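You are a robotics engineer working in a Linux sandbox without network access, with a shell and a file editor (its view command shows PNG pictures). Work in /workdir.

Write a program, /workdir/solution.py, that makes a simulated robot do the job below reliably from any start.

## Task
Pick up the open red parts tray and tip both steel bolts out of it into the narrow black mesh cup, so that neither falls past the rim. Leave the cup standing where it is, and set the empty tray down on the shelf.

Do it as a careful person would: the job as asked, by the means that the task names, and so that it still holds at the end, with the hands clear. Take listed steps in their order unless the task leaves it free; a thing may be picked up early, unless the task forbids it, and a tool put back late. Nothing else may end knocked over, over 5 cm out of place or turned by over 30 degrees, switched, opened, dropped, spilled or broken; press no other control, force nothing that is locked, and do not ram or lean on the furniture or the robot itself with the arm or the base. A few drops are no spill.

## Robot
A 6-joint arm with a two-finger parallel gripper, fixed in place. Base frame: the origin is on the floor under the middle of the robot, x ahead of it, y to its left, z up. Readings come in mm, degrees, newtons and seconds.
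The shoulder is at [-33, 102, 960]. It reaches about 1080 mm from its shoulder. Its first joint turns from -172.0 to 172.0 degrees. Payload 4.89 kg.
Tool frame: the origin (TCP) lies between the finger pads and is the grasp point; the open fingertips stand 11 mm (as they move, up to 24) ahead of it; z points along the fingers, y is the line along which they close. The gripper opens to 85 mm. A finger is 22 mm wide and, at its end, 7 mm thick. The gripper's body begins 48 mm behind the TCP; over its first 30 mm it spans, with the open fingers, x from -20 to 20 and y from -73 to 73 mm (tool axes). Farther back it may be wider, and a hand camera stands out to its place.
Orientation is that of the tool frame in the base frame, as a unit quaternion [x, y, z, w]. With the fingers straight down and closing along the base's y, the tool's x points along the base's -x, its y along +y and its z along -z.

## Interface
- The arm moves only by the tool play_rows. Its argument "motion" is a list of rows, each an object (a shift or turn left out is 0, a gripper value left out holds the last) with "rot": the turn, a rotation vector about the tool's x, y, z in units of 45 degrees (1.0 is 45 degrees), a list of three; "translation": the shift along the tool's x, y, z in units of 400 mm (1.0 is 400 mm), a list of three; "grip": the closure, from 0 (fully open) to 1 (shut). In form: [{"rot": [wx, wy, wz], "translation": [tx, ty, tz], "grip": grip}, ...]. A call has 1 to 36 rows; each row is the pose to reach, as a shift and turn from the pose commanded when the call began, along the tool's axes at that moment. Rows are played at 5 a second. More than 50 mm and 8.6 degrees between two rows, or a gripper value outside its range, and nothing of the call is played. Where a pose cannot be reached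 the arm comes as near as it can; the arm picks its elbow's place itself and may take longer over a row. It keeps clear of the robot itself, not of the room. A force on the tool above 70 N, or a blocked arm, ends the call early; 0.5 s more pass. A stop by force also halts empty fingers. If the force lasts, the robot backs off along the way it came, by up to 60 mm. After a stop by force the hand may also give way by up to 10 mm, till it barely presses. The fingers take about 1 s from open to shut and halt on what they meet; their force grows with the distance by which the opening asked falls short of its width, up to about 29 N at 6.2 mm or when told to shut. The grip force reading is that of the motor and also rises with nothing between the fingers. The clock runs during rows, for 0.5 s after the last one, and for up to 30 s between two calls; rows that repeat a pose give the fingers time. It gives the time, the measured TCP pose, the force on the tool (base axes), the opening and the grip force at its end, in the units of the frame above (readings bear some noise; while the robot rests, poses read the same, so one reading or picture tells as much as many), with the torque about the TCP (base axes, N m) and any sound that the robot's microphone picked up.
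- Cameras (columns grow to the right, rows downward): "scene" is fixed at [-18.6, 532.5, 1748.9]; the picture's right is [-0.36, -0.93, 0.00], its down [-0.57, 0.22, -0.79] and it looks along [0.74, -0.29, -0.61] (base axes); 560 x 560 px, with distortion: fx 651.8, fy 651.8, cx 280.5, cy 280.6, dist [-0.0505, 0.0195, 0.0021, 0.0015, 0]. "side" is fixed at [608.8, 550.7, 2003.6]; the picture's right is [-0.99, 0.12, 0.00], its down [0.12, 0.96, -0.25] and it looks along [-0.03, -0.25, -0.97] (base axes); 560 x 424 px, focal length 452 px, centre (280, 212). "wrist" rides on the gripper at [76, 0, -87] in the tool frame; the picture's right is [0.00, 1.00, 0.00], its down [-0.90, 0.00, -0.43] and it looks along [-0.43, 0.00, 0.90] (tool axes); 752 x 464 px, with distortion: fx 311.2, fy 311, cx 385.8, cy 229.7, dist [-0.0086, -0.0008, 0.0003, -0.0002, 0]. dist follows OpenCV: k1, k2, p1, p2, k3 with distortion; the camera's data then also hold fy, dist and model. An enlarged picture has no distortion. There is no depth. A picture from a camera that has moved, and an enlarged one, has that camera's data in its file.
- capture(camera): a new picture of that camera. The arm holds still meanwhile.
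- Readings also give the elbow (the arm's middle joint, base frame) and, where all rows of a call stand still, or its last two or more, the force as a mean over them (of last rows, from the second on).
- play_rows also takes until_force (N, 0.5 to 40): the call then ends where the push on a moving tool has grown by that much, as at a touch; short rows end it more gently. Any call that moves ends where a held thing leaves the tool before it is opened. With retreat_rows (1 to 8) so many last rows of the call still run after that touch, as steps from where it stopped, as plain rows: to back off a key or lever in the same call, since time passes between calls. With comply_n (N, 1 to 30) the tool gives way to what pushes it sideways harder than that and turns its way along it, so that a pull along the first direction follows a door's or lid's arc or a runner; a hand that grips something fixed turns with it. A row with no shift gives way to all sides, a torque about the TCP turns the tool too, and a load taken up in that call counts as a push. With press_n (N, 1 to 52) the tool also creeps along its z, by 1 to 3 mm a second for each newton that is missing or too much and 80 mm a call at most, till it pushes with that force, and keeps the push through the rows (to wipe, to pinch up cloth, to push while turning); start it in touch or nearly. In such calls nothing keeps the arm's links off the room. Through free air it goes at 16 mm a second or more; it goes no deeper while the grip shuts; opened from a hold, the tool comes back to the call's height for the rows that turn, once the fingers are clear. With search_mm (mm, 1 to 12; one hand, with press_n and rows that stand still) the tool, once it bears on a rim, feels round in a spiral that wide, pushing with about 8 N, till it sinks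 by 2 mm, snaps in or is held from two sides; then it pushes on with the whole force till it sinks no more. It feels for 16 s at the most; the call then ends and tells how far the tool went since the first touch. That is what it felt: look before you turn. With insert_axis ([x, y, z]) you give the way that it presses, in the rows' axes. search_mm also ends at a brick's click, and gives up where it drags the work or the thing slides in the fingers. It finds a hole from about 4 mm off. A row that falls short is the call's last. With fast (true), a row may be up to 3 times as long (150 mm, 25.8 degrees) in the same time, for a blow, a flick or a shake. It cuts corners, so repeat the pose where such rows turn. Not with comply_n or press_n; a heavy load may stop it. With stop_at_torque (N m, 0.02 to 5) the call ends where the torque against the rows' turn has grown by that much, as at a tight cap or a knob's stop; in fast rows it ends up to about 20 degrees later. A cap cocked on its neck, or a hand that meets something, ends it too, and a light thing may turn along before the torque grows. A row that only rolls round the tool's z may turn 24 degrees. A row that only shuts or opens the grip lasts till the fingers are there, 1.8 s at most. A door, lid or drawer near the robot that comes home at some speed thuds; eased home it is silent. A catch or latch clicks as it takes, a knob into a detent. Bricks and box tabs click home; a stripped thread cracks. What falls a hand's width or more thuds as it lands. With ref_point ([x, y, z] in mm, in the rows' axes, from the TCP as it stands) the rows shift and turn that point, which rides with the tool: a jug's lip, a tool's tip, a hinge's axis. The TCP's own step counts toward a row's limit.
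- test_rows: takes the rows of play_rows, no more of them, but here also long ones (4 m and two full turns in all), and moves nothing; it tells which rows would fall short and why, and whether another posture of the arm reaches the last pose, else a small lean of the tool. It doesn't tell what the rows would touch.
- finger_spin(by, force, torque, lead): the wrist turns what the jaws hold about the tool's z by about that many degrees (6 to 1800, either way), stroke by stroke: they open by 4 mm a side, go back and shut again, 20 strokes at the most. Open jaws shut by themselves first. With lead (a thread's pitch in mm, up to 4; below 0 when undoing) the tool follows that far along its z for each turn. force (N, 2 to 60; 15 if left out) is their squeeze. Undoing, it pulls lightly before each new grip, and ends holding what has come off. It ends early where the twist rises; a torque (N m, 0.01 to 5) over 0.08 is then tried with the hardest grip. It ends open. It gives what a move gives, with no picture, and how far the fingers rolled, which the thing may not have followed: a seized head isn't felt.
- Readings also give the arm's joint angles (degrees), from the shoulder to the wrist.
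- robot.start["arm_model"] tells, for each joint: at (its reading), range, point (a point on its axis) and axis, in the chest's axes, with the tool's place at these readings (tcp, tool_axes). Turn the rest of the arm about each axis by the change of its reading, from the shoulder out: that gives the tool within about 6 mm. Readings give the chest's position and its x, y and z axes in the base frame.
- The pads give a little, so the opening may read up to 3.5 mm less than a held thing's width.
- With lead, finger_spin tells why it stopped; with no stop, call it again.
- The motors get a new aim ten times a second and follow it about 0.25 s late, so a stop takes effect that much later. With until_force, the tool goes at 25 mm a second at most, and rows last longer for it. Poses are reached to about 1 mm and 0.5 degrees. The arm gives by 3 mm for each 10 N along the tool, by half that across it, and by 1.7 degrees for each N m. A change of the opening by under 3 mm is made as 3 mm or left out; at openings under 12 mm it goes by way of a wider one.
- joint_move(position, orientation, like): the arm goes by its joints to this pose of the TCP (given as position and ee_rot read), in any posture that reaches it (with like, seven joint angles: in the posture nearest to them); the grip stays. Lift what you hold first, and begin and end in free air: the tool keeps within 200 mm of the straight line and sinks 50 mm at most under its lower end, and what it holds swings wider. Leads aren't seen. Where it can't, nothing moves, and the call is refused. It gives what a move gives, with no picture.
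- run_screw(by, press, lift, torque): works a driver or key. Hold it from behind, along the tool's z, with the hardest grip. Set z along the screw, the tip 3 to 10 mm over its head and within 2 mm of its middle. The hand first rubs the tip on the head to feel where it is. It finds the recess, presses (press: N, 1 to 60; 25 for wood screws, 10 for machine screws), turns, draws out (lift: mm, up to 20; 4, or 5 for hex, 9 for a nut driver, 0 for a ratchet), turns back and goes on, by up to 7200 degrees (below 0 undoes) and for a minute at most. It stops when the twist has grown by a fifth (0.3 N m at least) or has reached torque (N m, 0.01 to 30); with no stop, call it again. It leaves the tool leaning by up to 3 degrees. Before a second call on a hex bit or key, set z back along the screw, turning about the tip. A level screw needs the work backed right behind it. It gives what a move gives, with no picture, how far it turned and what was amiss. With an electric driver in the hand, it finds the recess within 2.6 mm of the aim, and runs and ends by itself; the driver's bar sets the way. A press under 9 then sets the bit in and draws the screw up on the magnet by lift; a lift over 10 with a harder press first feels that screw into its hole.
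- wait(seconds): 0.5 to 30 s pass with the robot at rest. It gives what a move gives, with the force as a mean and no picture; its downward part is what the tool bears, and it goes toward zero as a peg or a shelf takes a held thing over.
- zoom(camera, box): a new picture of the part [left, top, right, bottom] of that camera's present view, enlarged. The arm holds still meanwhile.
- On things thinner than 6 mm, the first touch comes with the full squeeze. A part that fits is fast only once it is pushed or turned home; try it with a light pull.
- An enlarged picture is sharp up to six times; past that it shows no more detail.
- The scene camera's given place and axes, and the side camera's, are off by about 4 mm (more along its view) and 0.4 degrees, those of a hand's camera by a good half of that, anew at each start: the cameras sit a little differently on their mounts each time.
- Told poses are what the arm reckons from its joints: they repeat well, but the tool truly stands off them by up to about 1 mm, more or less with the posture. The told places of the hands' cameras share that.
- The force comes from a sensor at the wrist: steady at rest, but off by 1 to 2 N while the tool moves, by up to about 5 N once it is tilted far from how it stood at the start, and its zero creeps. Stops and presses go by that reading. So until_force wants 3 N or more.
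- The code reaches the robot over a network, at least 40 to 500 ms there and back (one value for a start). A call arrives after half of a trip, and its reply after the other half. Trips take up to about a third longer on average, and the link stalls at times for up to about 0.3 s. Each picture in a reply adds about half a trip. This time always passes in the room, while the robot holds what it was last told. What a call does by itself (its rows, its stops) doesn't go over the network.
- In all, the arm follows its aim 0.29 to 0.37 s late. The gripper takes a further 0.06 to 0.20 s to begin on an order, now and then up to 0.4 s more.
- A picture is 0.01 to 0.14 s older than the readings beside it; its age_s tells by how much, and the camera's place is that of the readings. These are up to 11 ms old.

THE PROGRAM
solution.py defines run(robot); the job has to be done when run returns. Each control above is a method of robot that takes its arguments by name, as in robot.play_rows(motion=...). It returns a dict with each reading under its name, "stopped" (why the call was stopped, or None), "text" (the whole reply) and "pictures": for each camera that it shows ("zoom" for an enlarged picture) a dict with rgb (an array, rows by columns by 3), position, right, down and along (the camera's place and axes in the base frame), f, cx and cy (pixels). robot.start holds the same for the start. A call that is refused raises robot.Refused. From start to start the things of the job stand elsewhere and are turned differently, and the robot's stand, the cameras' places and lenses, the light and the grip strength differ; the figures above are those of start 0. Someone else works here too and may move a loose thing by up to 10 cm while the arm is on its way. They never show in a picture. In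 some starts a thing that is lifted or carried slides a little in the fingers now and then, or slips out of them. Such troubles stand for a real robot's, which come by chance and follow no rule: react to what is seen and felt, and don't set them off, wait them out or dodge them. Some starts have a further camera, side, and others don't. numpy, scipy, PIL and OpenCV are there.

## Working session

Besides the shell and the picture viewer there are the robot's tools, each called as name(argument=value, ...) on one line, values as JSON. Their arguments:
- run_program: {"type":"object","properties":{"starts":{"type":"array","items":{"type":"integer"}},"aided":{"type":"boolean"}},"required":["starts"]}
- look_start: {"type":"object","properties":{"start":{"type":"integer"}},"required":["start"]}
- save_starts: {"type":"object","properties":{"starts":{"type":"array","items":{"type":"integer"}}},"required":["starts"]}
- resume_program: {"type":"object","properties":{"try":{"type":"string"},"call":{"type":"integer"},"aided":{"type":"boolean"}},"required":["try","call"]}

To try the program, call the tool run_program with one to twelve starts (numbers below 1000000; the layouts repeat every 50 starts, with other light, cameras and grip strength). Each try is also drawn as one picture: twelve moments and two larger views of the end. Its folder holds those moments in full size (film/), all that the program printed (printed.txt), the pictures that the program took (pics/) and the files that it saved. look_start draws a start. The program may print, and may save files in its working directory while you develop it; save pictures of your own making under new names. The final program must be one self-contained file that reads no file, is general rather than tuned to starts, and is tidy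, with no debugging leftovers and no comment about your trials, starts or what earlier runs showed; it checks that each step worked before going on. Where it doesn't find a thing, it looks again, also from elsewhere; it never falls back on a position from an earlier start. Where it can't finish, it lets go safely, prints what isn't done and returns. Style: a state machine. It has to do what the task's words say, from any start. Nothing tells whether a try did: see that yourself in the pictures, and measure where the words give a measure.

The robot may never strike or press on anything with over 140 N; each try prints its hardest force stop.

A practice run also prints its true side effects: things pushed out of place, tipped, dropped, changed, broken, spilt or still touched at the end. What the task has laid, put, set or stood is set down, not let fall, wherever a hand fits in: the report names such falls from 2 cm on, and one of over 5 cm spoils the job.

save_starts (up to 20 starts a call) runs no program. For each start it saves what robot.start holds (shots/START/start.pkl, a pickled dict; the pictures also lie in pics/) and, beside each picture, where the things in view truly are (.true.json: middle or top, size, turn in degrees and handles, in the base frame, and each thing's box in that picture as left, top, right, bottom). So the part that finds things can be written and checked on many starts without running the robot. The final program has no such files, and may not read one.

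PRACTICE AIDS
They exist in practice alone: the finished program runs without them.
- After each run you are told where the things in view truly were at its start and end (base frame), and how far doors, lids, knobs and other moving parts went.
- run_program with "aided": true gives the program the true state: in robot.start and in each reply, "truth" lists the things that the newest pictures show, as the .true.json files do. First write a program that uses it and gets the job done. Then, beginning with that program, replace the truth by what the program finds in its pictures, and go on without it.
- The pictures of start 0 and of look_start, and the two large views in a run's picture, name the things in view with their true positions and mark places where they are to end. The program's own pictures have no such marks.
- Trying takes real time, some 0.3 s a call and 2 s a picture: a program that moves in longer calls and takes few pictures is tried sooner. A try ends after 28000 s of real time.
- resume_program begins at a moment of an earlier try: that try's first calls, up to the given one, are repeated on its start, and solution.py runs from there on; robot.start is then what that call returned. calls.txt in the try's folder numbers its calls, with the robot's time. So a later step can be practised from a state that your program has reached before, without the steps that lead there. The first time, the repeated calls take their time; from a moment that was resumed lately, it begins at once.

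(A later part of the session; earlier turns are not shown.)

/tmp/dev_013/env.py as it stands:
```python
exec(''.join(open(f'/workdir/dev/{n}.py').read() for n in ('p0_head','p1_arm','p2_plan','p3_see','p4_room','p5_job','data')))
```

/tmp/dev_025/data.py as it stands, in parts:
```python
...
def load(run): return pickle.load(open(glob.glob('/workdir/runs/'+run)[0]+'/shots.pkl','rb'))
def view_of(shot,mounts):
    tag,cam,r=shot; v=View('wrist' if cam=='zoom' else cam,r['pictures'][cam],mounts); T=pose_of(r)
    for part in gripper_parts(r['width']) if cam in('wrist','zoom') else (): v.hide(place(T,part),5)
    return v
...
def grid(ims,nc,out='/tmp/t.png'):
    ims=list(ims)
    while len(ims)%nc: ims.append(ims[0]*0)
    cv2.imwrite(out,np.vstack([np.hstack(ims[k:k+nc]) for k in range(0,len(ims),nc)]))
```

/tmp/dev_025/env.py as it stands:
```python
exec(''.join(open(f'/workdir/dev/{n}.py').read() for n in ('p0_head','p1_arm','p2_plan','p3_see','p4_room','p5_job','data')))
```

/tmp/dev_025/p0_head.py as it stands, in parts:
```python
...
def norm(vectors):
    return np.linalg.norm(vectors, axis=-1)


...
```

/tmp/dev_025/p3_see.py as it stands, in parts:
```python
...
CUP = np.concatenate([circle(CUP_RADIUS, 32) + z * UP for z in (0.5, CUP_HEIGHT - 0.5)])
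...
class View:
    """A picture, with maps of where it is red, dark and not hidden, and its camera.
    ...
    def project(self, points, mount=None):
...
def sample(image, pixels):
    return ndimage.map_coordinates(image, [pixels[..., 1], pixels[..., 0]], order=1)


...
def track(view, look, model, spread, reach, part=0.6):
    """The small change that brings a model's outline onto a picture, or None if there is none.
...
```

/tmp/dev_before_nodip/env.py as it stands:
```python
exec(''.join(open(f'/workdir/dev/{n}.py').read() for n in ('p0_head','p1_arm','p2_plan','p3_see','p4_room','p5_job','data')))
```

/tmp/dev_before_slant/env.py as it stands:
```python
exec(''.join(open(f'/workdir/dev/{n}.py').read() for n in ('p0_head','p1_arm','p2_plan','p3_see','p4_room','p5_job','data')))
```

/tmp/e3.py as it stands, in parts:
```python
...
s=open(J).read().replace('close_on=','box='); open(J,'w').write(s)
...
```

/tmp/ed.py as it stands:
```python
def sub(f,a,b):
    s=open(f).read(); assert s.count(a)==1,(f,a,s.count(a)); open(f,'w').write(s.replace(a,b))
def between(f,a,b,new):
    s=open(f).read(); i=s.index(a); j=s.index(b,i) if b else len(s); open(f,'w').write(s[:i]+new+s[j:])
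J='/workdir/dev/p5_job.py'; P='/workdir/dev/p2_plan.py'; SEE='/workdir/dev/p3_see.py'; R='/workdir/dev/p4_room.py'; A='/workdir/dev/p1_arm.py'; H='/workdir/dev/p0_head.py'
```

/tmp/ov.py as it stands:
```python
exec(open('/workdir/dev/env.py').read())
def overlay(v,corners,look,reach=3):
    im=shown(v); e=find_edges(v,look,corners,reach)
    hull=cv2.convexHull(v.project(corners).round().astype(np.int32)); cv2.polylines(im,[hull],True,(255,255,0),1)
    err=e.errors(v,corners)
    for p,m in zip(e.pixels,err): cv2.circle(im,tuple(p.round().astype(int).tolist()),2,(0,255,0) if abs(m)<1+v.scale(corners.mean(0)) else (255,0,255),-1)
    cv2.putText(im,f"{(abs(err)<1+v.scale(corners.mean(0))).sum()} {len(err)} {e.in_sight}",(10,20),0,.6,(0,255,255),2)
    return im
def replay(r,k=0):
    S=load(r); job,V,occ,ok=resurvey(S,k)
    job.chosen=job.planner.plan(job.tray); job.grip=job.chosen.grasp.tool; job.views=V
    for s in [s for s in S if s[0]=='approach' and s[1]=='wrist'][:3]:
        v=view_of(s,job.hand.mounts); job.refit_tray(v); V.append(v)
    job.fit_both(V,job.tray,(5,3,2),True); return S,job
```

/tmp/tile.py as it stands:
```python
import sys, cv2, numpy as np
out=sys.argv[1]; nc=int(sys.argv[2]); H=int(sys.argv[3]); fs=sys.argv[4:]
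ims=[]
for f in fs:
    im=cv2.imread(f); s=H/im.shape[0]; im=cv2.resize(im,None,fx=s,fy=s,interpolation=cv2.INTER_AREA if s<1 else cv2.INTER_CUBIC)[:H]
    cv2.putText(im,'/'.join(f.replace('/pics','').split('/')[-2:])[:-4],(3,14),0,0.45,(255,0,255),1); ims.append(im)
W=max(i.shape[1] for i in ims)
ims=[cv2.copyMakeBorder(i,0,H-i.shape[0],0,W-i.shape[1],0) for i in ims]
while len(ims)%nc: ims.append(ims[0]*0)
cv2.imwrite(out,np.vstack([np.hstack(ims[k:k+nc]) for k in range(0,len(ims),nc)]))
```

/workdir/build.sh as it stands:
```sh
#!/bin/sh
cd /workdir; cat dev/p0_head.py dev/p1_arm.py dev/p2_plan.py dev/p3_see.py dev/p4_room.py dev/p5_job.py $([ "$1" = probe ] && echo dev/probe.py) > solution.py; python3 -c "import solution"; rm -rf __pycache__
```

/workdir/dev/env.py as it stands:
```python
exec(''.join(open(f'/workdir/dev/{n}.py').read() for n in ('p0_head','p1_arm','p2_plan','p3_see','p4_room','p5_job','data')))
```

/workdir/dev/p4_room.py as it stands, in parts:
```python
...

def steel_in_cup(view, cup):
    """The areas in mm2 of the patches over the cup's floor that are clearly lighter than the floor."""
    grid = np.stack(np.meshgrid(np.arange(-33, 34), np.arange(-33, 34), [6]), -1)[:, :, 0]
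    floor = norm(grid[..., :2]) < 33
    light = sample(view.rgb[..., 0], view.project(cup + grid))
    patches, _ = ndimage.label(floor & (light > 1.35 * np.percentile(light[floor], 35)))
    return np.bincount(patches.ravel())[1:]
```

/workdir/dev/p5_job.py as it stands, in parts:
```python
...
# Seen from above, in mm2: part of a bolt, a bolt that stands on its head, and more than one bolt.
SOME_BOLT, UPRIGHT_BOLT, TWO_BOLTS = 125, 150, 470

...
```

```bash
cd /workdir; cp solution.py /tmp/solution_033.py; sed -n 22,50p runs/033_start8458/calls.txt | tr '\n' ';'; echo; ls runs/033_start8458/film runs/033_start8458/pics/*.png runs/033_start9585/pics/*zoom.png | tr '\n' ' '; echo; grep -n "stopped\|heard\|retrace\|refit_grip" runs/015_start63/log.txt | cut -c1-150; cat runs/015_start63/printed.txt
```

```text
22 48.8 s play_rows;23 50.8 s play_rows;24 51.0 s capture;25 54.1 s play_rows;26 59.2 s play_rows;27 59.4 s capture;28 63.0 s play_rows;29 63.2 s capture;30 66.8 s play_rows;31 67.0 s capture;32 70.0 s play_rows;33 70.2 s capture;34 73.4 s play_rows;35 73.6 s capture;36 76.0 s play_rows;37 76.3 s capture;38 78.7 s play_rows;39 80.4 s wait;40 87.3 s play_rows;41 89.1 s play_rows;42 90.5 s play_rows;43 97.6 s play_rows;44 97.7 s capture;45 100.1 s play_rows;46 100.2 s capture;47 103.7 s play_rows;48 103.9 s capture;49 111.0 s play_rows;50 111.3 s capture;
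runs/033_start8458/pics/000_scene.png runs/033_start8458/pics/000_side.png runs/033_start8458/pics/000_wrist.png runs/033_start8458/pics/001_scene.png runs/033_start8458/pics/004_wrist.png runs/033_start8458/pics/006_wrist.png runs/033_start8458/pics/009_wrist.png runs/033_start8458/pics/011_wrist.png runs/033_start8458/pics/014_wrist.png runs/033_start8458/pics/016_wrist.png runs/033_start8458/pics/019_wrist.png runs/033_start8458/pics/022_wrist.png runs/033_start8458/pics/024_wrist.png runs/033_start8458/pics/027_wrist.png runs/033_start8458/pics/030_wrist.png runs/033_start8458/pics/035_wrist.png runs/033_start8458/pics/037_wrist.png runs/033_start8458/pics/040_wrist.png runs/033_start8458/pics/042_wrist.png runs/033_start8458/pics/045_wrist.png runs/033_start8458/pics/047_wrist.png runs/033_start8458/pics/057_wrist.png runs/033_start8458/pics/059_wrist.png runs/033_start8458/pics/062_wrist.png runs/033_start8458/pics/065_wrist.png runs/033_start8458/pics/067_wrist.png runs/033_start8458/pics/069_wrist.png runs/033_start8458/pics/072_wrist.png runs/033_start8458/pics/073_zoom.png runs/033_start8458/pics/075_wrist.png runs/033_start8458/pics/076_zoom.png runs/033_start8458/pics/079_wrist.png runs/033_start8458/pics/081_wrist.png runs/033_start8458/pics/084_wrist.png runs/033_start8458/pics/087_wrist.png runs/033_start8458/pics/091_wrist.png runs/033_start8458/pics/095_wrist.png runs/033_start8458/pics/096_zoom.png runs/033_start8458/pics/099_wrist.png runs/033_start8458/pics/100_zoom.png runs/033_start9585/pics/072_zoom.png runs/033_start9585/pics/075_zoom.png  runs/033_start8458/film: 00_0s.png 01_7s.png 02_25s.png 03_38s.png 04_51s.png 05_67s.png 06_79s.png 07_98s.png 08_111s.png 09_129s.png 10_146s.png 11_157s.png 
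11:   refit_grip wrist False [[90, 92]] [ 12.3   0.7 -21.9   0.8   0.3  -0.7]
13:   refit_grip wrist False [[91, 92]] [ 12.8   0.8 -22.    0.8   0.1  -0.9]
15:stopped in set_down 68.6 stopped in row 11: the force on the tool changed by as much as was ask
26:   refit_grip wrist True [[87, 93]] [-0.9  0.4 -0.8  0.1  0.3 -0.3]
30:   refit_grip wrist True [[92, 93]] [  4.3  -0.8 -12.4   0.5  -2.3  -0.1]
33:   refit_grip wrist True [[90, 93]] [  4.5  -0.8 -12.9   0.4  -2.4  -0.2]
35:   refit_grip wrist True [[85, 93]] [  4.1  -1.1 -13.2   0.4  -2.1  -0.1]
37:   refit_grip wrist True [[87, 93]] [  4.   -0.9 -13.1   0.3  -1.9  -0.2]
39:   refit_grip wrist True [[88, 95]] [  3.7  -0.9 -13.3   0.1  -2.2  -0.2]
42:heard thud in retrace 167.8
43:stopped in retrace 167.8 stopped in row 31: the held thing left the tool; the commanded pose is
44:retrace t=167.8 w=0.0 ff=33.2 cup [749.5 300.3 918.2] tray [664.4 446.3 918. ] 73.4
plan 0.6 1 -1 b270 at[-56.2   6. ] z[-0.  -0.5 -0.9] cam0.5
the tray has slipped in the fingers; next: set_down
plan 0.6 1 -1 b270 at[-56.2   6. ] z[-0.  -0.5 -0.9] cam0.5
the tray slipped or met something on the way back; next: set_down
Done: the bolts lie in the standing cup and the tray stands empty on the shelf.
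```

View /workdir/runs/033_start8458/film.png

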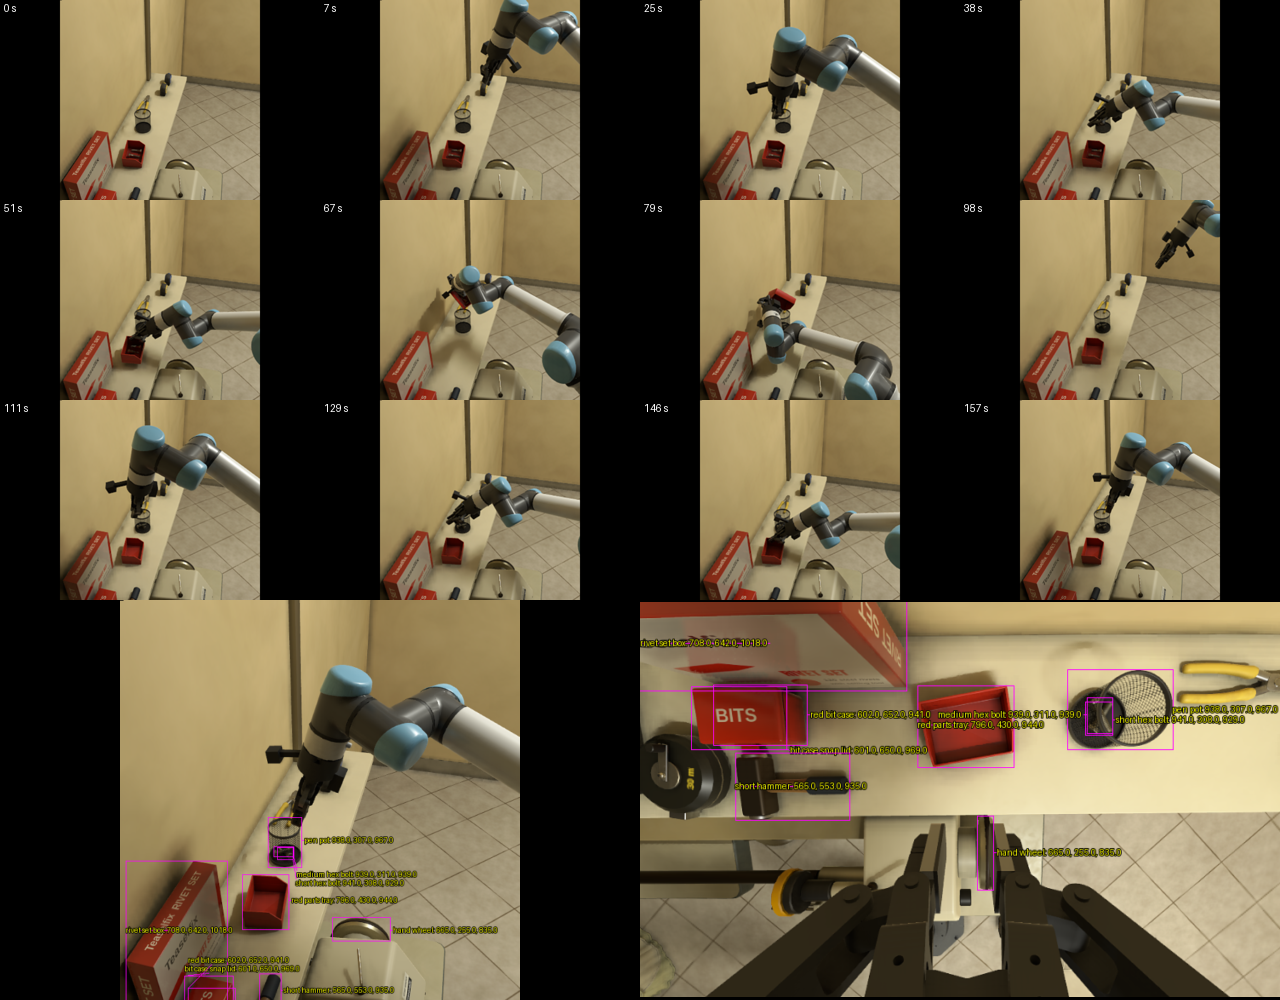

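```bash
cd /workdir; cat > solution.py <<'E'
def run(robot):
    print(robot.start["text"][:1500])
E
python3 /tmp/tile.py /tmp/t.png 3 420 runs/033_start9585/pics/072_zoom.png runs/033_start8458/pics/096_zoom.png runs/033_start8458/pics/047_wrist.png
```

```text
(no output)
```

resume_program(try="033_start8458", call=40)

```text
start 8458: the program ran to its end; ended at 87 s after 0 calls; force stops 0; side effects: none; picture: runs/034_start8458/film.png
truly, at the start (base frame, mm): red parts tray middle [778.0, 434.0, 944.0], turned -37.0 degrees; pen pot middle [938.0, 304.0, 967.0], turned -176.0 degrees; medium hex bolt middle [779.0, 435.0, 929.0], turned -40.0 degrees; short hex bolt middle [801.0, 410.0, 929.0], turned 137.0 degrees
truly, at the end (base frame, mm): red parts tray middle [796.0, 430.0, 944.0], turned -35.0 degrees; pen pot middle [938.0, 307.0, 967.0], turned -175.0 degrees; medium hex bolt middle [939.0, 311.0, 939.0], turned -31.0 degrees; short hex bolt middle [941.0, 308.0, 929.0], turned 93.0 degrees; rivet set box middle [708.0, 642.0, 1018.0], turned -45.0 degrees; hand wheel middle [665.0, 255.0, 835.0], turned to 0.0 degrees (shut 0.0, open 360.0); bit case snap lid middle [601.0, 650.0, 969.0], turned to -0.0 degrees (shut 0.0, open 100.0); red bit case middle [602.0, 652.0, 941.0], turned -45.0 degrees; short hammer middle [565.0, 553.0, 935.0], turned -45.0 degrees; pliers middle [1112.0, 192.0, 926.0], turned -45.0 degrees
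truly, parts that move: bit case snap lid turns from 0 (shut) to 100 (open) degrees: -0 at the start, -0 to -0 on the way, -0 at the end; hand wheel turns from 0 (shut) to 360 (open) degrees: 0 at the start, 0 to 0 on the way, 0 at the end
t: 87.3
position: [825.8, 407.2, 1080.7]
ee_rot: [0.829, 0.418, 0.33, -0.169]
force: [0.0, 3.7, -2.7]
mean force: [-0.37, 3.14, -2.57]
torque: [-0.15, -0.21, -0.19]
width: 0.0
finger_force: 15.9
joint angles: [11.5, 35.9, 0.0, 69.7, 140.7, 62.3, 146.8]
elbow: [302.9, 56.0, 1303.8]
joints allow a turn about the tool's z of: [20.0, -320.0]
chest position: [-0.1, 0.2, 959.8]
chest axes: [[1.0, 0.0001, 0.0], [-0.0001, 1.0, -0.0001], [0.0, 0.0001, 1.0]]
heard: thud
stopped in row 32: the held thing left the tool; the commanded pose is now the measured one
```

```bash
cd /workdir; ./build.sh; cmp solution.py /tmp/solution_033.py && echo restored
```

```text
restored
```

View /tmp/t.png

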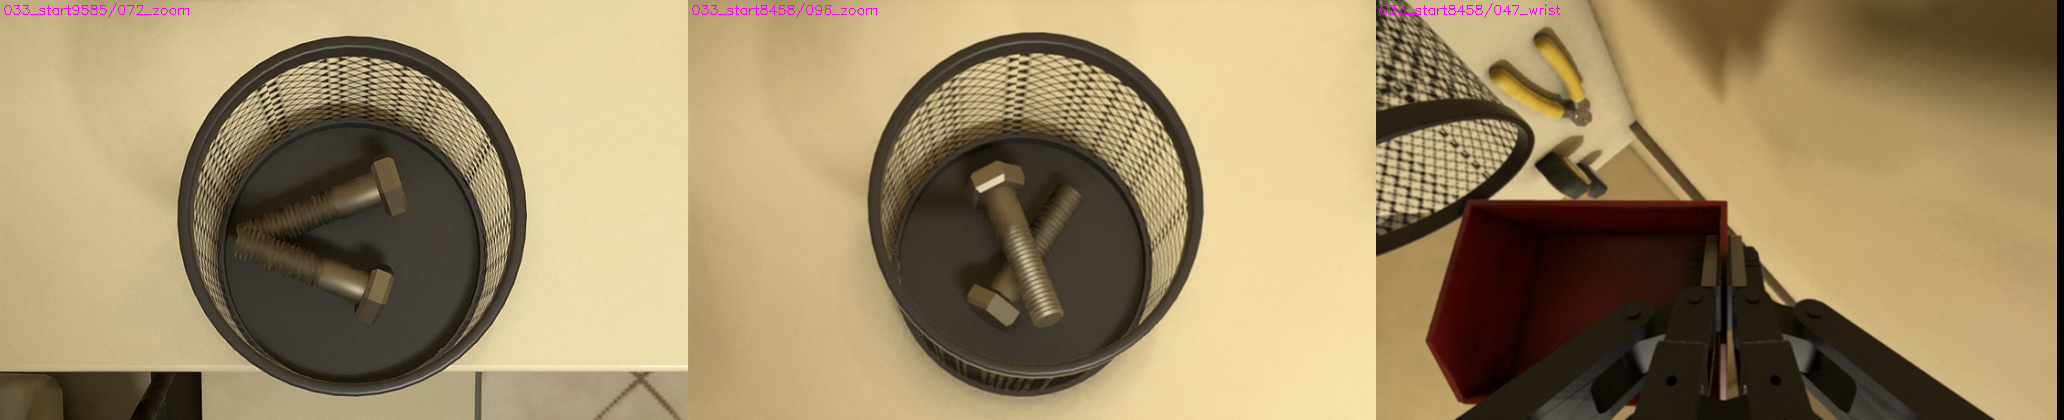

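```bash
cd /workdir; cat runs/033_start9585/pics/072_zoom.json | head -c 600; echo; cat > /tmp/b.py <<'E'
exec(open('/tmp/ov.py').read())
import re,json
from PIL import Image
items=[]
for d in sorted(glob.glob('/workdir/runs/02[3-8]*')+glob.glob('/workdir/runs/03[12]*')):
    try: S=load(d.split('/')[-1])
    except Exception: continue
    Z=[s for s in S if s[1]=='zoom']
    if len(Z)<2: continue
    L=open(d+'/log.txt').read(); cup=np.array(re.findall(r'cup \[([^]]*)\]',L)[-1].split(),float)
    m=re.findall(r'mount \[([^]]*)\]',L)[-1]; mounts={'wrist':np.array(m.split(),float)}
    items.append((d.split('/')[-1],view_of(Z[-2],mounts),cup))
p=json.load(open('/workdir/runs/033_start9585/pics/072_zoom.json')); p['rgb']=np.array(Image.open('/workdir/runs/033_start9585/pics/072_zoom.png').convert('RGB'))
v=View('wrist',p,{'wrist':np.zeros(6)}); cup=np.array([776,248,918.])
cup=cup+track(v,'dark',lambda s:CUP+cup+s,[6,6,.3],8,.4); items.append(('9585',v,cup))
g=np.stack(np.meshgrid(np.arange(-33,34),np.arange(-33,34),[6]),-1)[:,:,0]; floor=norm(g[...,:2])<33
D=[(n,np.stack([sample(v.rgb[...,k],v.project(c+g)) for k in range(3)],-1)) for n,v,c in items]
pickle.dump(D,open('/tmp/cups.pkl','wb'))
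E
python3 /tmp/b.py; cat > /tmp/c.py <<'E'
exec(open('/tmp/ov.py').read())
D=pickle.load(open('/tmp/cups.pkl','rb'))
g=np.stack(np.meshgrid(np.arange(-33,34),np.arange(-33,34),[6]),-1)[:,:,0]; floor=norm(g[...,:2])<33
def mask(c,k):
    r,b=c[...,0],c[...,2]; w=r/b
    return floor&((r>1.35*np.percentile(r[floor],35))|(w>k*np.percentile(w[floor],35)))
for k in (9,1.25,1.18,1.12):
    a={n:mask(c,k).sum() for n,c in D}
    print(k,'one',a['024_start562'],'standing',a['028_start123'],'9585',a['9585'],'others',np.percentile([x for n,x in a.items() if n not in('024_start562','028_start123')],[0,5,25,50,75,100]))
sel=[x for x in D if x[0] in('024_start562','028_start123','9585','025_start700','025_start456','026_start912','023_start412')]
grid([cv2.resize(im,(170,170),interpolation=0) for f in (lambda c:np.uint8(np.clip(c[...,::-1]*1.5,0,255)),lambda c:np.uint8(mask(c,1.18)[...,None]*[255,255,255])) for n,c in sel for im in [f(c)]],len(sel))
print([n for n,c in sel])
E
python3 /tmp/c.py
```

```text
{"position": [746.2, 222.4, 1317.0], "right": [0.7094, -0.7048, -0.0001], "down": [-0.6972, -0.7017, 0.1472], "along": [-0.1038, -0.1043, -0.9891], "f": 1367.6, "cx": 386.0, "cy": 624.6, "age_s": 0.041}
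9 one 391 standing 385 9585 415 others [  0.  499.6 622.  719.  757.  878. ]
1.25 one 553 standing 650 9585 1150 others [   0.   818.5 1055.5 1122.  1221.  1458. ]
1.18 one 596 standing 761 9585 1279 others [   0.   928.  1183.5 1253.  1350.  1534. ]
1.12 one 704 standing 880 9585 1352 others [   0.  1048.1 1307.5 1381.  1476.5 1665. ]
['023_start412', '024_start562', '025_start456', '025_start700', '026_start912', '028_start123', '9585']/tmp/c.py:5: RuntimeWarning: invalid value encountered in divide
  r,b=c[...,0],c[...,2]; w=r/b
```

View /tmp/t.png

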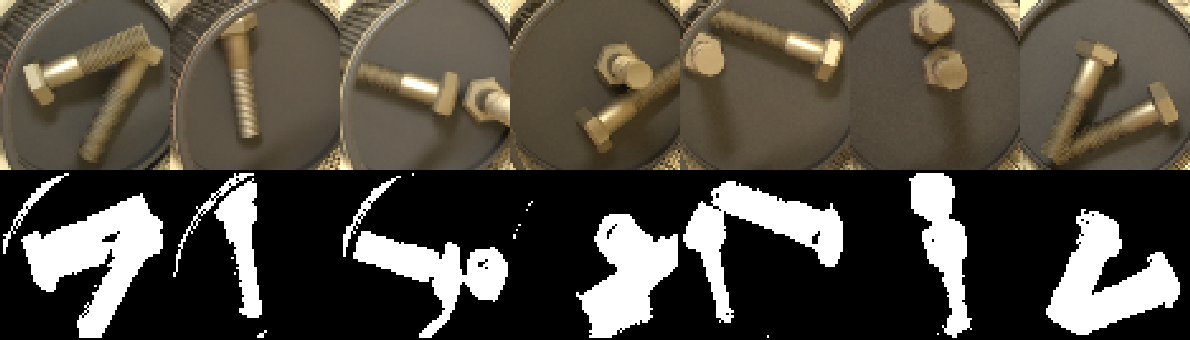

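```bash
cd /workdir; cat > /tmp/c.py <<'E'
exec(open('/tmp/ov.py').read())
D=[x for x in pickle.load(open('/tmp/cups.pkl','rb')) if x[1].min()>0]
g=np.stack(np.meshgrid(np.arange(-33,34),np.arange(-33,34),[6]),-1)[:,:,0]; floor=norm(g[...,:2])<33
def mask(c,k,op=True):
    w=c[...,0]**2/c[...,2]
    m=floor&(w>k*np.percentile(w[floor],35))
    return ndimage.binary_opening(m,np.ones((3,3))) if op else m
def parts(m): return np.sort(np.bincount(ndimage.label(m)[0].ravel())[1:])[::-1]
for op in (0,1):
  for k in (1.3,1.4,1.5,1.65):
    a={n:mask(c,k,op) for n,c in D}
    o=sorted((m.sum(),n,parts(m)[:2].tolist()) for n,m in a.items())
    print(op,k,[(int(s),n[-4:],p) for s,n,p in o[:6]],'median',o[len(o)//2][0],'9585',a['9585'].sum())
sel=[x for x in D if x[0] in('024_start562','028_start123','9585','025_start700','025_start456','026_start912','023_start412')]
grid([cv2.resize(im,(170,170),interpolation=0) for f in (lambda c:np.uint8(np.clip(c[...,::-1]*1.5,0,255)),lambda c:np.uint8(mask(c,1.4)[...,None]*[255,255,255])) for n,c in sel for im in [f(c)]],len(sel))
E
python3 /tmp/c.py
```

```text
0 1.3 [(471, 't123', [242, 229]), (505, 't562', [400, 69]), (654, 't912', [449, 205]), (679, 't700', [679]), (700, 't350', [452, 248]), (703, 't456', [386, 221])] median 896 9585 809
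0 1.4 [(452, 't123', [234, 218]), (457, 't562', [374, 32]), (621, 't912', [424, 197]), (644, 't700', [644]), (650, 't456', [360, 211]), (667, 't350', [425, 242])] median 858 9585 748
0 1.5 [(426, 't562', [356, 20]), (432, 't123', [222, 210]), (593, 't912', [400, 193]), (596, 't456', [334, 199]), (610, 't700', [610]), (635, 't350', [404, 231])] median 814 9585 678
0 1.65 [(359, 't562', [312, 6]), (403, 't123', [205, 198]), (515, 't456', [292, 182]), (528, 't912', [345, 183]), (568, 't700', [568]), (574, 't350', [358, 216])] median 729 9585 604
1 1.3 [(400, 't562', [391, 9]), (465, 't123', [239, 226]), (632, 't456', [383, 220]), (635, 't912', [436, 199]), (676, 't700', [676]), (693, 't350', [446, 247])] median 879 9585 795
1 1.4 [(368, 't562', [368]), (448, 't123', [230, 218]), (572, 't456', [353, 210]), (600, 't912', [406, 194]), (642, 't700', [642]), (658, 't350', [417, 241])] median 829 9585 732
1 1.5 [(345, 't562', [345]), (426, 't123', [216, 210]), (524, 't456', [330, 194]), (576, 't912', [385, 191]), (597, 't700', [597]), (626, 't350', [399, 227])] median 787 9585 666
1 1.65 [(301, 't562', [301]), (380, 't123', [198, 182]), (456, 't456', [279, 177]), (504, 't912', [329, 175]), (543, 't700', [531, 12]), (558, '9585', [558])] median 706 9585 558
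```

View /tmp/t.png

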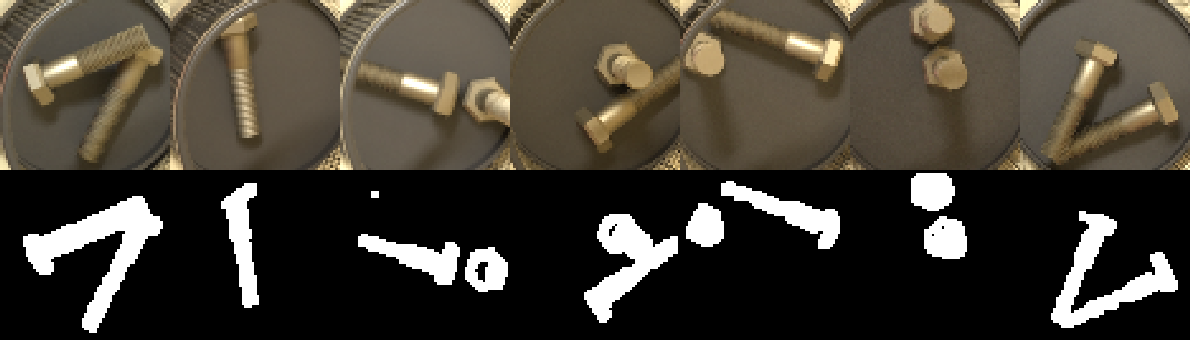

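```bash
cd /workdir; python3 - <<'E'
exec(open('/tmp/ed.py').read())
between(R,'def steel_in_cup',None,'''def steel_in_cup(view, cup):
    """The areas in mm2 of the patches over the cup's floor that are lighter and warmer than it."""
    grid = np.stack(np.meshgrid(np.arange(-33, 34), np.arange(-33, 34), [6]), -1)[:, :, 0]
    floor = norm(grid[..., :2]) < 33
    sheen = sample(view.rgb[..., 0] ** 2 / view.rgb[..., 2], view.project(cup + grid))
    steel = floor & (sheen > 1.4 * np.percentile(sheen[floor], 35))
    patches, _ = ndimage.label(ndimage.binary_opening(steel, np.ones((3, 3))))
    return np.bincount(patches.ravel())[1:]
''')
sub(J,'125, 150, 470','125, 150, 530')
E
./build.sh; cat >> /tmp/b.py <<'E'
bad=[]
for n,v,c in items:
    p=steel_in_cup(v,c)
    if not (p.sum() > TWO_BOLTS or (p > UPRIGHT_BOLT).sum() > 1): bad.append((n,p))
print(len(items),bad)
E
python3 /tmp/b.py; awk '{ if (length($0)>m) m=length($0) } END {print m}' solution.py; grep -c "pickle\|open(\|Probe" solution.py
```

```text
61 [('024_start562', array([368])), ('032_start12', array([], dtype=int64)), ('032_start39', array([], dtype=int64))]
107
0
```

run_program(starts=[20301,31406,42509,53614,64719,75822,86926,98029,109135,210240,321343,432448])

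```text
start 20301: the program ran to its end; ended at 109 s after 57 calls; force stops 0; side effects: none; picture: runs/035_start20301/film.png
truly, at the start (base frame, mm): red parts tray middle [714.0, 323.0, 944.0], turned 51.0 degrees; pen pot middle [771.0, 204.0, 967.0], turned 6.0 degrees; medium hex bolt middle [713.0, 324.0, 929.0], turned 48.0 degrees; short hex bolt middle [739.0, 345.0, 929.0], turned -135.0 degrees
truly, at the end (base frame, mm): red parts tray middle [714.0, 323.0, 944.0], turned 51.0 degrees; pen pot middle [772.0, 198.0, 967.0], turned 1.0 degrees; medium hex bolt middle [781.0, 208.0, 929.0], turned -131.0 degrees; short hex bolt middle [759.0, 184.0, 945.0], turned -133.0 degrees; hand wheel middle [559.0, 219.0, 835.0], turned to 0.0 degrees (shut 0.0, open 360.0); rivet set box middle [602.0, 607.0, 1018.0], turned -45.0 degrees
truly, parts that move: bit case snap lid turns from 0 (shut) to 100 (open) degrees: -0 at the start, -0 to -0 on the way, -0 at the end; hand wheel turns from 0 (shut) to 360 (open) degrees: 0 at the start, 0 to 0 on the way, 0 at the end
Done: the bolts lie in the standing cup and the tray stands empty on the shelf.

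start 31406: the program ran to its end; ended at 124 s after 59 calls; force stops 0; side effects: none; picture: runs/035_start31406/film.png
truly, at the start (base frame, mm): red parts tray middle [660.0, 413.0, 944.0], turned 178.0 degrees; pen pot middle [969.0, 295.0, 967.0], turned -85.0 degrees; medium hex bolt middle [659.0, 411.0, 929.0], turned 175.0 degrees; short hex bolt middle [627.0, 419.0, 929.0], turned -8.0 degrees
truly, at the end (base frame, mm): red parts tray middle [659.0, 413.0, 944.0], turned 178.0 degrees; pen pot middle [969.0, 292.0, 967.0], turned -85.0 degrees; medium hex bolt middle [972.0, 299.0, 929.0], turned -57.0 degrees; short hex bolt middle [987.0, 285.0, 945.0], turned 26.0 degrees; rivet set box middle [673.0, 607.0, 1018.0], turned -45.0 degrees; short hammer middle [529.0, 518.0, 935.0], turned -45.0 degrees; bit case snap lid middle [565.0, 615.0, 969.0], turned to -0.0 degrees (shut 0.0, open 100.0); red bit case middle [566.0, 617.0, 941.0], turned -45.0 degrees; hand wheel middle [629.0, 219.0, 835.0], turned to 0.0 degrees (shut 0.0, open 360.0); long measuring tape middle [424.0, 644.0, 950.0], turned 35.0 degrees
truly, parts that move: bit case snap lid turns from 0 (shut) to 100 (open) degrees: -0 at the start, -0 to -0 on the way, -0 at the end; hand wheel turns from 0 (shut) to 360 (open) degrees: 0 at the start, 0 to 0 on the way, 0 at the end
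Done: the bolts lie in the standing cup and the tray stands empty on the shelf.

start 42509: the program ran to its end; ended at 106 s after 57 calls; force stops 0; side effects: none; picture: runs/035_start42509/film.png
truly, at the start (base frame, mm): red parts tray middle [665.0, 362.0, 944.0], turned -113.0 degrees; pen pot middle [853.0, 133.0, 967.0], turned 55.0 degrees; medium hex bolt middle [667.0, 361.0, 929.0], turned -116.0 degrees; short hex bolt middle [647.0, 333.0, 929.0], turned 60.0 degrees
truly, at the end (base frame, mm): red parts tray middle [665.0, 362.0, 944.0], turned -113.0 degrees; pen pot middle [847.0, 132.0, 967.0], turned 57.0 degrees; medium hex bolt middle [860.0, 117.0, 947.0], turned -100.0 degrees; short hex bolt middle [835.0, 117.0, 929.0], turned -161.0 degrees; rivet set box middle [602.0, 607.0, 1018.0], turned -45.0 degrees; hand wheel middle [559.0, 219.0, 835.0], turned to 0.0 degrees (shut 0.0, open 360.0); short hammer middle [458.0, 518.0, 935.0], turned -45.0 degrees; bit case snap lid middle [494.0, 615.0, 969.0], turned to -0.0 degrees (shut 0.0, open 100.0); red bit case middle [496.0, 617.0, 941.0], turned -45.0 degrees
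truly, parts that move: bit case snap lid turns from 0 (shut) to 100 (open) degrees: -0 at the start, -0 to -0 on the way, -0 at the end; hand wheel turns from 0 (shut) to 360 (open) degrees: 0 at the start, 0 to 0 on the way, 0 at the end
Done: the bolts lie in the standing cup and the tray stands empty on the shelf.

start 53614: the program ran to its end; ended at 120 s after 55 calls; force stops 0; side effects: none; picture: runs/035_start53614/film.png
truly, at the start (base frame, mm): red parts tray middle [652.0, 407.0, 944.0], turned 105.0 degrees; pen pot middle [831.0, 239.0, 967.0], turned 117.0 degrees; medium hex bolt middle [651.0, 407.0, 929.0], turned 102.0 degrees; short hex bolt middle [649.0, 440.0, 929.0], turned -82.0 degrees
truly, at the end (base frame, mm): red parts tray middle [653.0, 407.0, 944.0], turned 105.0 degrees; pen pot middle [831.0, 235.0, 967.0], turned 116.0 degrees; medium hex bolt middle [848.0, 235.0, 930.0], turned 14.0 degrees; short hex bolt middle [832.0, 251.0, 941.0], turned 127.0 degrees; hand wheel middle [558.0, 290.0, 835.0], turned to 0.0 degrees (shut 0.0, open 360.0); rivet set box middle [602.0, 678.0, 1018.0], turned -45.0 degrees; short hammer middle [458.0, 588.0, 935.0], turned -45.0 degrees; bit case snap lid middle [494.0, 686.0, 969.0], turned to -0.0 degrees (shut 0.0, open 100.0)
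truly, parts that move: bit case snap lid turns from 0 (shut) to 100 (open) degrees: -0 at the start, -0 to -0 on the way, -0 at the end; hand wheel turns from 0 (shut) to 360 (open) degrees: 0 at the start, 0 to 0 on the way, 0 at the end
Done: the bolts lie in the standing cup and the tray stands empty on the shelf.

start 64719: the program ran to its end; ended at 116 s after 55 calls; force stops 0; side effects: none; picture: runs/035_start64719/film.png
truly, at the start (base frame, mm): red parts tray middle [691.0, 468.0, 944.0], turned -42.0 degrees; pen pot middle [907.0, 243.0, 967.0], turned 42.0 degrees; medium hex bolt middle [692.0, 469.0, 929.0], turned -45.0 degrees; short hex bolt middle [712.0, 442.0, 929.0], turned 132.0 degrees
truly, at the end (base frame, mm): red parts tray middle [691.0, 467.0, 944.0], turned -42.0 degrees; pen pot middle [906.0, 247.0, 967.0], turned 41.0 degrees; medium hex bolt middle [893.0, 237.0, 929.0], turned 36.0 degrees; short hex bolt middle [924.0, 241.0, 929.0], turned -161.0 degrees; rivet set box middle [673.0, 607.0, 1018.0], turned -45.0 degrees; bit case snap lid middle [565.0, 615.0, 969.0], turned to -0.0 degrees (shut 0.0, open 100.0); short hammer middle [529.0, 518.0, 935.0], turned -45.0 degrees; red bit case middle [566.0, 617.0, 941.0], turned -45.0 degrees; long measuring tape middle [424.0, 644.0, 950.0], turned 35.0 degrees; hand wheel middle [629.0, 219.0, 835.0], turned to 0.0 degrees (shut 0.0, open 360.0)
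truly, parts that move: bit case snap lid turns from 0 (shut) to 100 (open) degrees: -0 at the start, -0 to -0 on the way, -0 at the end; hand wheel turns from 0 (shut) to 360 (open) degrees: 0 at the start, 0 to 0 on the way, 0 at the end
Done: the bolts lie in the standing cup and the tray stands empty on the shelf.

start 75822: the program ran to its end; ended at 119 s after 53 calls; force stops 0; side effects: none; picture: runs/035_start75822/film.png
truly, at the start (base frame, mm): red parts tray middle [648.0, 376.0, 944.0], turned -38.0 degrees; pen pot middle [872.0, 250.0, 967.0], turned 122.0 degrees; medium hex bolt middle [649.0, 378.0, 929.0], turned -41.0 degrees; short hex bolt middle [670.0, 352.0, 929.0], turned 135.0 degrees
truly, at the end (base frame, mm): red parts tray middle [647.0, 378.0, 944.0], turned -38.0 degrees; pen pot middle [873.0, 256.0, 967.0], turned 119.0 degrees; medium hex bolt middle [871.0, 251.0, 937.0], turned -89.0 degrees; short hex bolt middle [882.0, 245.0, 929.0], turned -36.0 degrees; rivet set box middle [637.0, 643.0, 1018.0], turned -45.0 degrees; hand wheel middle [594.0, 255.0, 835.0], turned to 0.0 degrees (shut 0.0, open 360.0); short hammer middle [494.0, 553.0, 935.0], turned -45.0 degrees; bit case snap lid middle [530.0, 650.0, 969.0], turned to -0.0 degrees (shut 0.0, open 100.0); red bit case middle [531.0, 652.0, 941.0], turned -45.0 degrees
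truly, parts that move: bit case snap lid turns from 0 (shut) to 100 (open) degrees: -0 at the start, -0 to -0 on the way, -0 at the end; hand wheel turns from 0 (shut) to 360 (open) degrees: 0 at the start, 0 to 0 on the way, 0 at the end
Done: the bolts lie in the standing cup and the tray stands empty on the shelf.

start 86926: the program ran to its end; ended at 115 s after 57 calls; force stops 0; side effects: none; picture: runs/035_start86926/film.png
truly, at the start (base frame, mm): red parts tray middle [700.0, 416.0, 944.0], turned 44.0 degrees; pen pot middle [841.0, 331.0, 967.0], turned 15.0 degrees; medium hex bolt middle [699.0, 417.0, 929.0], turned 41.0 degrees; short hex bolt middle [727.0, 435.0, 929.0], turned -143.0 degrees
truly, at the end (base frame, mm): red parts tray middle [700.0, 416.0, 944.0], turned 44.0 degrees; pen pot middle [839.0, 325.0, 967.0], turned 14.0 degrees; medium hex bolt middle [831.0, 327.0, 929.0], turned -22.0 degrees; short hex bolt middle [848.0, 338.0, 934.0], turned -98.0 degrees; rivet set box middle [673.0, 607.0, 1018.0], turned -45.0 degrees; short hammer middle [529.0, 518.0, 935.0], turned -45.0 degrees; bit case snap lid middle [565.0, 615.0, 969.0], turned to -0.0 degrees (shut 0.0, open 100.0); red bit case middle [566.0, 617.0, 941.0], turned -45.0 degrees; hand wheel middle [629.0, 219.0, 835.0], turned to 0.0 degrees (shut 0.0, open 360.0)
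truly, parts that move: bit case snap lid turns from 0 (shut) to 100 (open) degrees: -0 at the start, -0 to -0 on the way, -0 at the end; hand wheel turns from 0 (shut) to 360 (open) degrees: 0 at the start, 0 to 0 on the way, 0 at the end
Done: the bolts lie in the standing cup and the tray stands empty on the shelf.

start 98029: the program ran to its end; ended at 129 s after 54 calls; force stops 0; side effects: none; picture: runs/035_start98029/film.png
truly, at the start (base frame, mm): red parts tray middle [646.0, 472.0, 944.0], turned -16.0 degrees; pen pot middle [873.0, 380.0, 967.0], turned 22.0 degrees; medium hex bolt middle [646.0, 473.0, 929.0], turned -19.0 degrees; short hex bolt middle [676.0, 458.0, 929.0], turned 158.0 degrees
truly, at the end (base frame, mm): red parts tray middle [645.0, 473.0, 944.0], turned -15.0 degrees; pen pot middle [874.0, 380.0, 967.0], turned 22.0 degrees; medium hex bolt middle [874.0, 370.0, 929.0], turned -113.0 degrees; short hex bolt middle [872.0, 376.0, 938.0], turned -172.0 degrees; rivet set box middle [637.0, 713.0, 1018.0], turned -45.0 degrees; short hammer middle [494.0, 623.0, 935.0], turned -45.0 degrees; hand wheel middle [594.0, 325.0, 835.0], turned to 0.0 degrees (shut 0.0, open 360.0); bit case snap lid middle [530.0, 721.0, 969.0], turned to -0.0 degrees (shut 0.0, open 100.0); red bit case middle [531.0, 722.0, 941.0], turned -45.0 degrees
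truly, parts that move: bit case snap lid turns from 0 (shut) to 100 (open) degrees: -0 at the start, -0 to -0 on the way, -0 at the end; hand wheel turns from 0 (shut) to 360 (open) degrees: 0 at the start, 0 to 0 on the way, 0 at the end
Done: the bolts lie in the standing cup and the tray stands empty on the shelf.

start 109135: the program ran to its end; ended at 124 s after 63 calls; force stops 0; side effects: none; picture: runs/035_start109135/film.png
truly, at the start (base frame, mm): red parts tray middle [840.0, 402.0, 944.0], turned -67.0 degrees; pen pot middle [775.0, 249.0, 967.0], turned -148.0 degrees; medium hex bolt middle [841.0, 402.0, 929.0], turned -70.0 degrees; short hex bolt middle [848.0, 369.0, 929.0], turned 106.0 degrees; short hammer middle [529.0, 518.0, 935.0], turned -45.0 degrees
truly, at the end (base frame, mm): red parts tray middle [840.0, 403.0, 944.0], turned -67.0 degrees; pen pot middle [772.0, 246.0, 967.0], turned -148.0 degrees; medium hex bolt middle [784.0, 229.0, 947.0], turned -10.0 degrees; short hex bolt middle [758.0, 255.0, 929.0], turned 170.0 degrees; rivet set box middle [673.0, 607.0, 1018.0], turned -45.0 degrees; hand wheel middle [629.0, 219.0, 835.0], turned to 0.0 degrees (shut 0.0, open 360.0); bit case snap lid middle [565.0, 615.0, 969.0], turned to -0.0 degrees (shut 0.0, open 100.0); short hammer middle [529.0, 518.0, 935.0], turned -45.0 degrees; pliers middle [1077.0, 157.0, 926.0], turned -45.0 degrees; red bit case middle [566.0, 617.0, 941.0], turned -45.0 degrees
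truly, parts that move: bit case snap lid turns from 0 (shut) to 100 (open) degrees: -0 at the start, -0 to -0 on the way, -0 at the end; hand wheel turns from 0 (shut) to 360 (open) degrees: 0 at the start, 0 to 0 on the way, 0 at the end
Done: the bolts lie in the standing cup and the tray stands empty on the shelf.

start 210240: the program ran to its end; ended at 110 s after 52 calls; force stops 0; side effects: none; picture: runs/035_start210240/film.png
truly, at the start (base frame, mm): red parts tray middle [601.0, 459.0, 944.0], turned -42.0 degrees; pen pot middle [737.0, 410.0, 967.0], turned 158.0 degrees; medium hex bolt middle [602.0, 460.0, 929.0], turned -45.0 degrees; short hex bolt middle [622.0, 433.0, 929.0], turned 132.0 degrees
truly, at the end (base frame, mm): red parts tray middle [601.0, 460.0, 944.0], turned -42.0 degrees; pen pot middle [735.0, 409.0, 967.0], turned 161.0 degrees; medium hex bolt middle [732.0, 405.0, 939.0], turned 78.0 degrees; short hex bolt middle [734.0, 410.0, 929.0], turned -158.0 degrees; rivet set box middle [637.0, 643.0, 1018.0], turned -45.0 degrees; short hammer middle [494.0, 553.0, 935.0], turned -45.0 degrees; bit case snap lid middle [530.0, 650.0, 969.0], turned to -0.0 degrees (shut 0.0, open 100.0); red bit case middle [531.0, 652.0, 941.0], turned -45.0 degrees; hand wheel middle [594.0, 255.0, 835.0], turned to 0.0 degrees (shut 0.0, open 360.0); long measuring tape middle [388.0, 679.0, 950.0], turned 35.0 degrees
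truly, parts that move: bit case snap lid turns from 0 (shut) to 100 (open) degrees: -0 at the start, -0 to -0 on the way, -0 at the end; hand wheel turns from 0 (shut) to 360 (open) degrees: 0 at the start, 0 to 0 on the way, 0 at the end
Done: the bolts lie in the standing cup and the tray stands empty on the shelf.

start 321343: the program ran to its end; ended at 160 s after 56 calls; force stops 0; side effects: none; picture: runs/035_start321343/film.png
truly, at the start (base frame, mm): red parts tray middle [828.0, 477.0, 944.0], turned 58.0 degrees; pen pot middle [903.0, 243.0, 967.0], turned -150.0 degrees; medium hex bolt middle [827.0, 478.0, 929.0], turned 55.0 degrees; short hex bolt middle [850.0, 503.0, 929.0], turned -129.0 degrees
truly, at the end (base frame, mm): red parts tray middle [828.0, 477.0, 944.0], turned 58.0 degrees; pen pot middle [902.0, 246.0, 967.0], turned -151.0 degrees; medium hex bolt middle [888.0, 238.0, 929.0], turned 45.0 degrees; short hex bolt middle [917.0, 238.0, 946.0], turned -159.0 degrees; rivet set box middle [708.0, 642.0, 1018.0], turned -45.0 degrees; bit case snap lid middle [601.0, 650.0, 969.0], turned to -0.0 degrees (shut 0.0, open 100.0); short hammer middle [565.0, 553.0, 935.0], turned -45.0 degrees; red bit case middle [602.0, 652.0, 941.0], turned -45.0 degrees; hand wheel middle [665.0, 255.0, 835.0], turned to 0.0 degrees (shut 0.0, open 360.0)
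truly, parts that move: bit case snap lid turns from 0 (shut) to 100 (open) degrees: -0 at the start, -0 to -0 on the way, -0 at the end; hand wheel turns from 0 (shut) to 360 (open) degrees: 0 at the start, 0 to 0 on the way, 0 at the end
Done: the bolts lie in the standing cup and the tray stands empty on the shelf.

start 432448: the program ran to its end; ended at 113 s after 52 calls; force stops 0; side effects: none; picture: runs/035_start432448/film.png
truly, at the start (base frame, mm): red parts tray middle [684.0, 360.0, 944.0], turned -38.0 degrees; pen pot middle [848.0, 253.0, 967.0], turned -138.0 degrees; medium hex bolt middle [685.0, 361.0, 929.0], turned -41.0 degrees; short hex bolt middle [707.0, 336.0, 929.0], turned 136.0 degrees
truly, at the end (base frame, mm): red parts tray middle [683.0, 361.0, 944.0], turned -37.0 degrees; pen pot middle [847.0, 258.0, 967.0], turned -136.0 degrees; medium hex bolt middle [844.0, 265.0, 929.0], turned 11.0 degrees; short hex bolt middle [850.0, 251.0, 937.0], turned 130.0 degrees; hand wheel middle [594.0, 255.0, 835.0], turned to 0.0 degrees (shut 0.0, open 360.0); rivet set box middle [637.0, 643.0, 1018.0], turned -45.0 degrees; short hammer middle [494.0, 553.0, 935.0], turned -45.0 degrees; bit case snap lid middle [530.0, 650.0, 969.0], turned to -0.0 degrees (shut 0.0, open 100.0)
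truly, parts that move: bit case snap lid turns from 0 (shut) to 100 (open) degrees: -0 at the start, -0 to -0 on the way, -0 at the end; hand wheel turns from 0 (shut) to 360 (open) degrees: 0 at the start, 0 to 0 on the way, 0 at the end
Done: the bolts lie in the standing cup and the tray stands empty on the shelf.
```

```bash
cd /workdir; cmp solution.py runs/035_start432448/solution.py && echo same file; grep -n -i "start [0-9]\|trial\|debug\|truth\|pickle\|open(" solution.py; cat runs/035_*/printed.txt | sort | uniq -c
```

```text
same file
     12 Done: the bolts lie in the standing cup and the tray stands empty on the shelf.
```

View /workdir/runs/035_start321343/film.png

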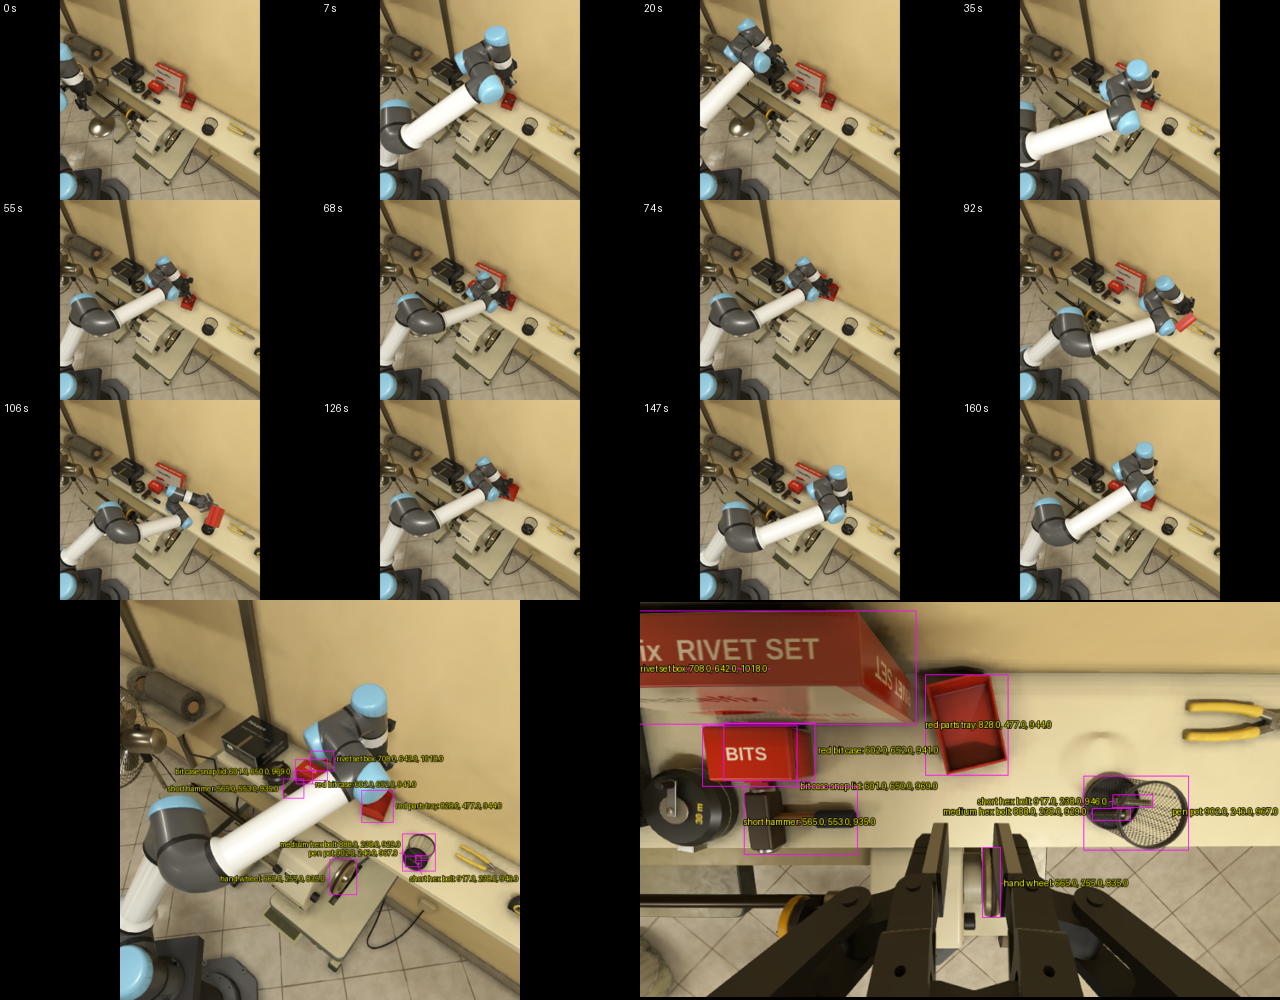

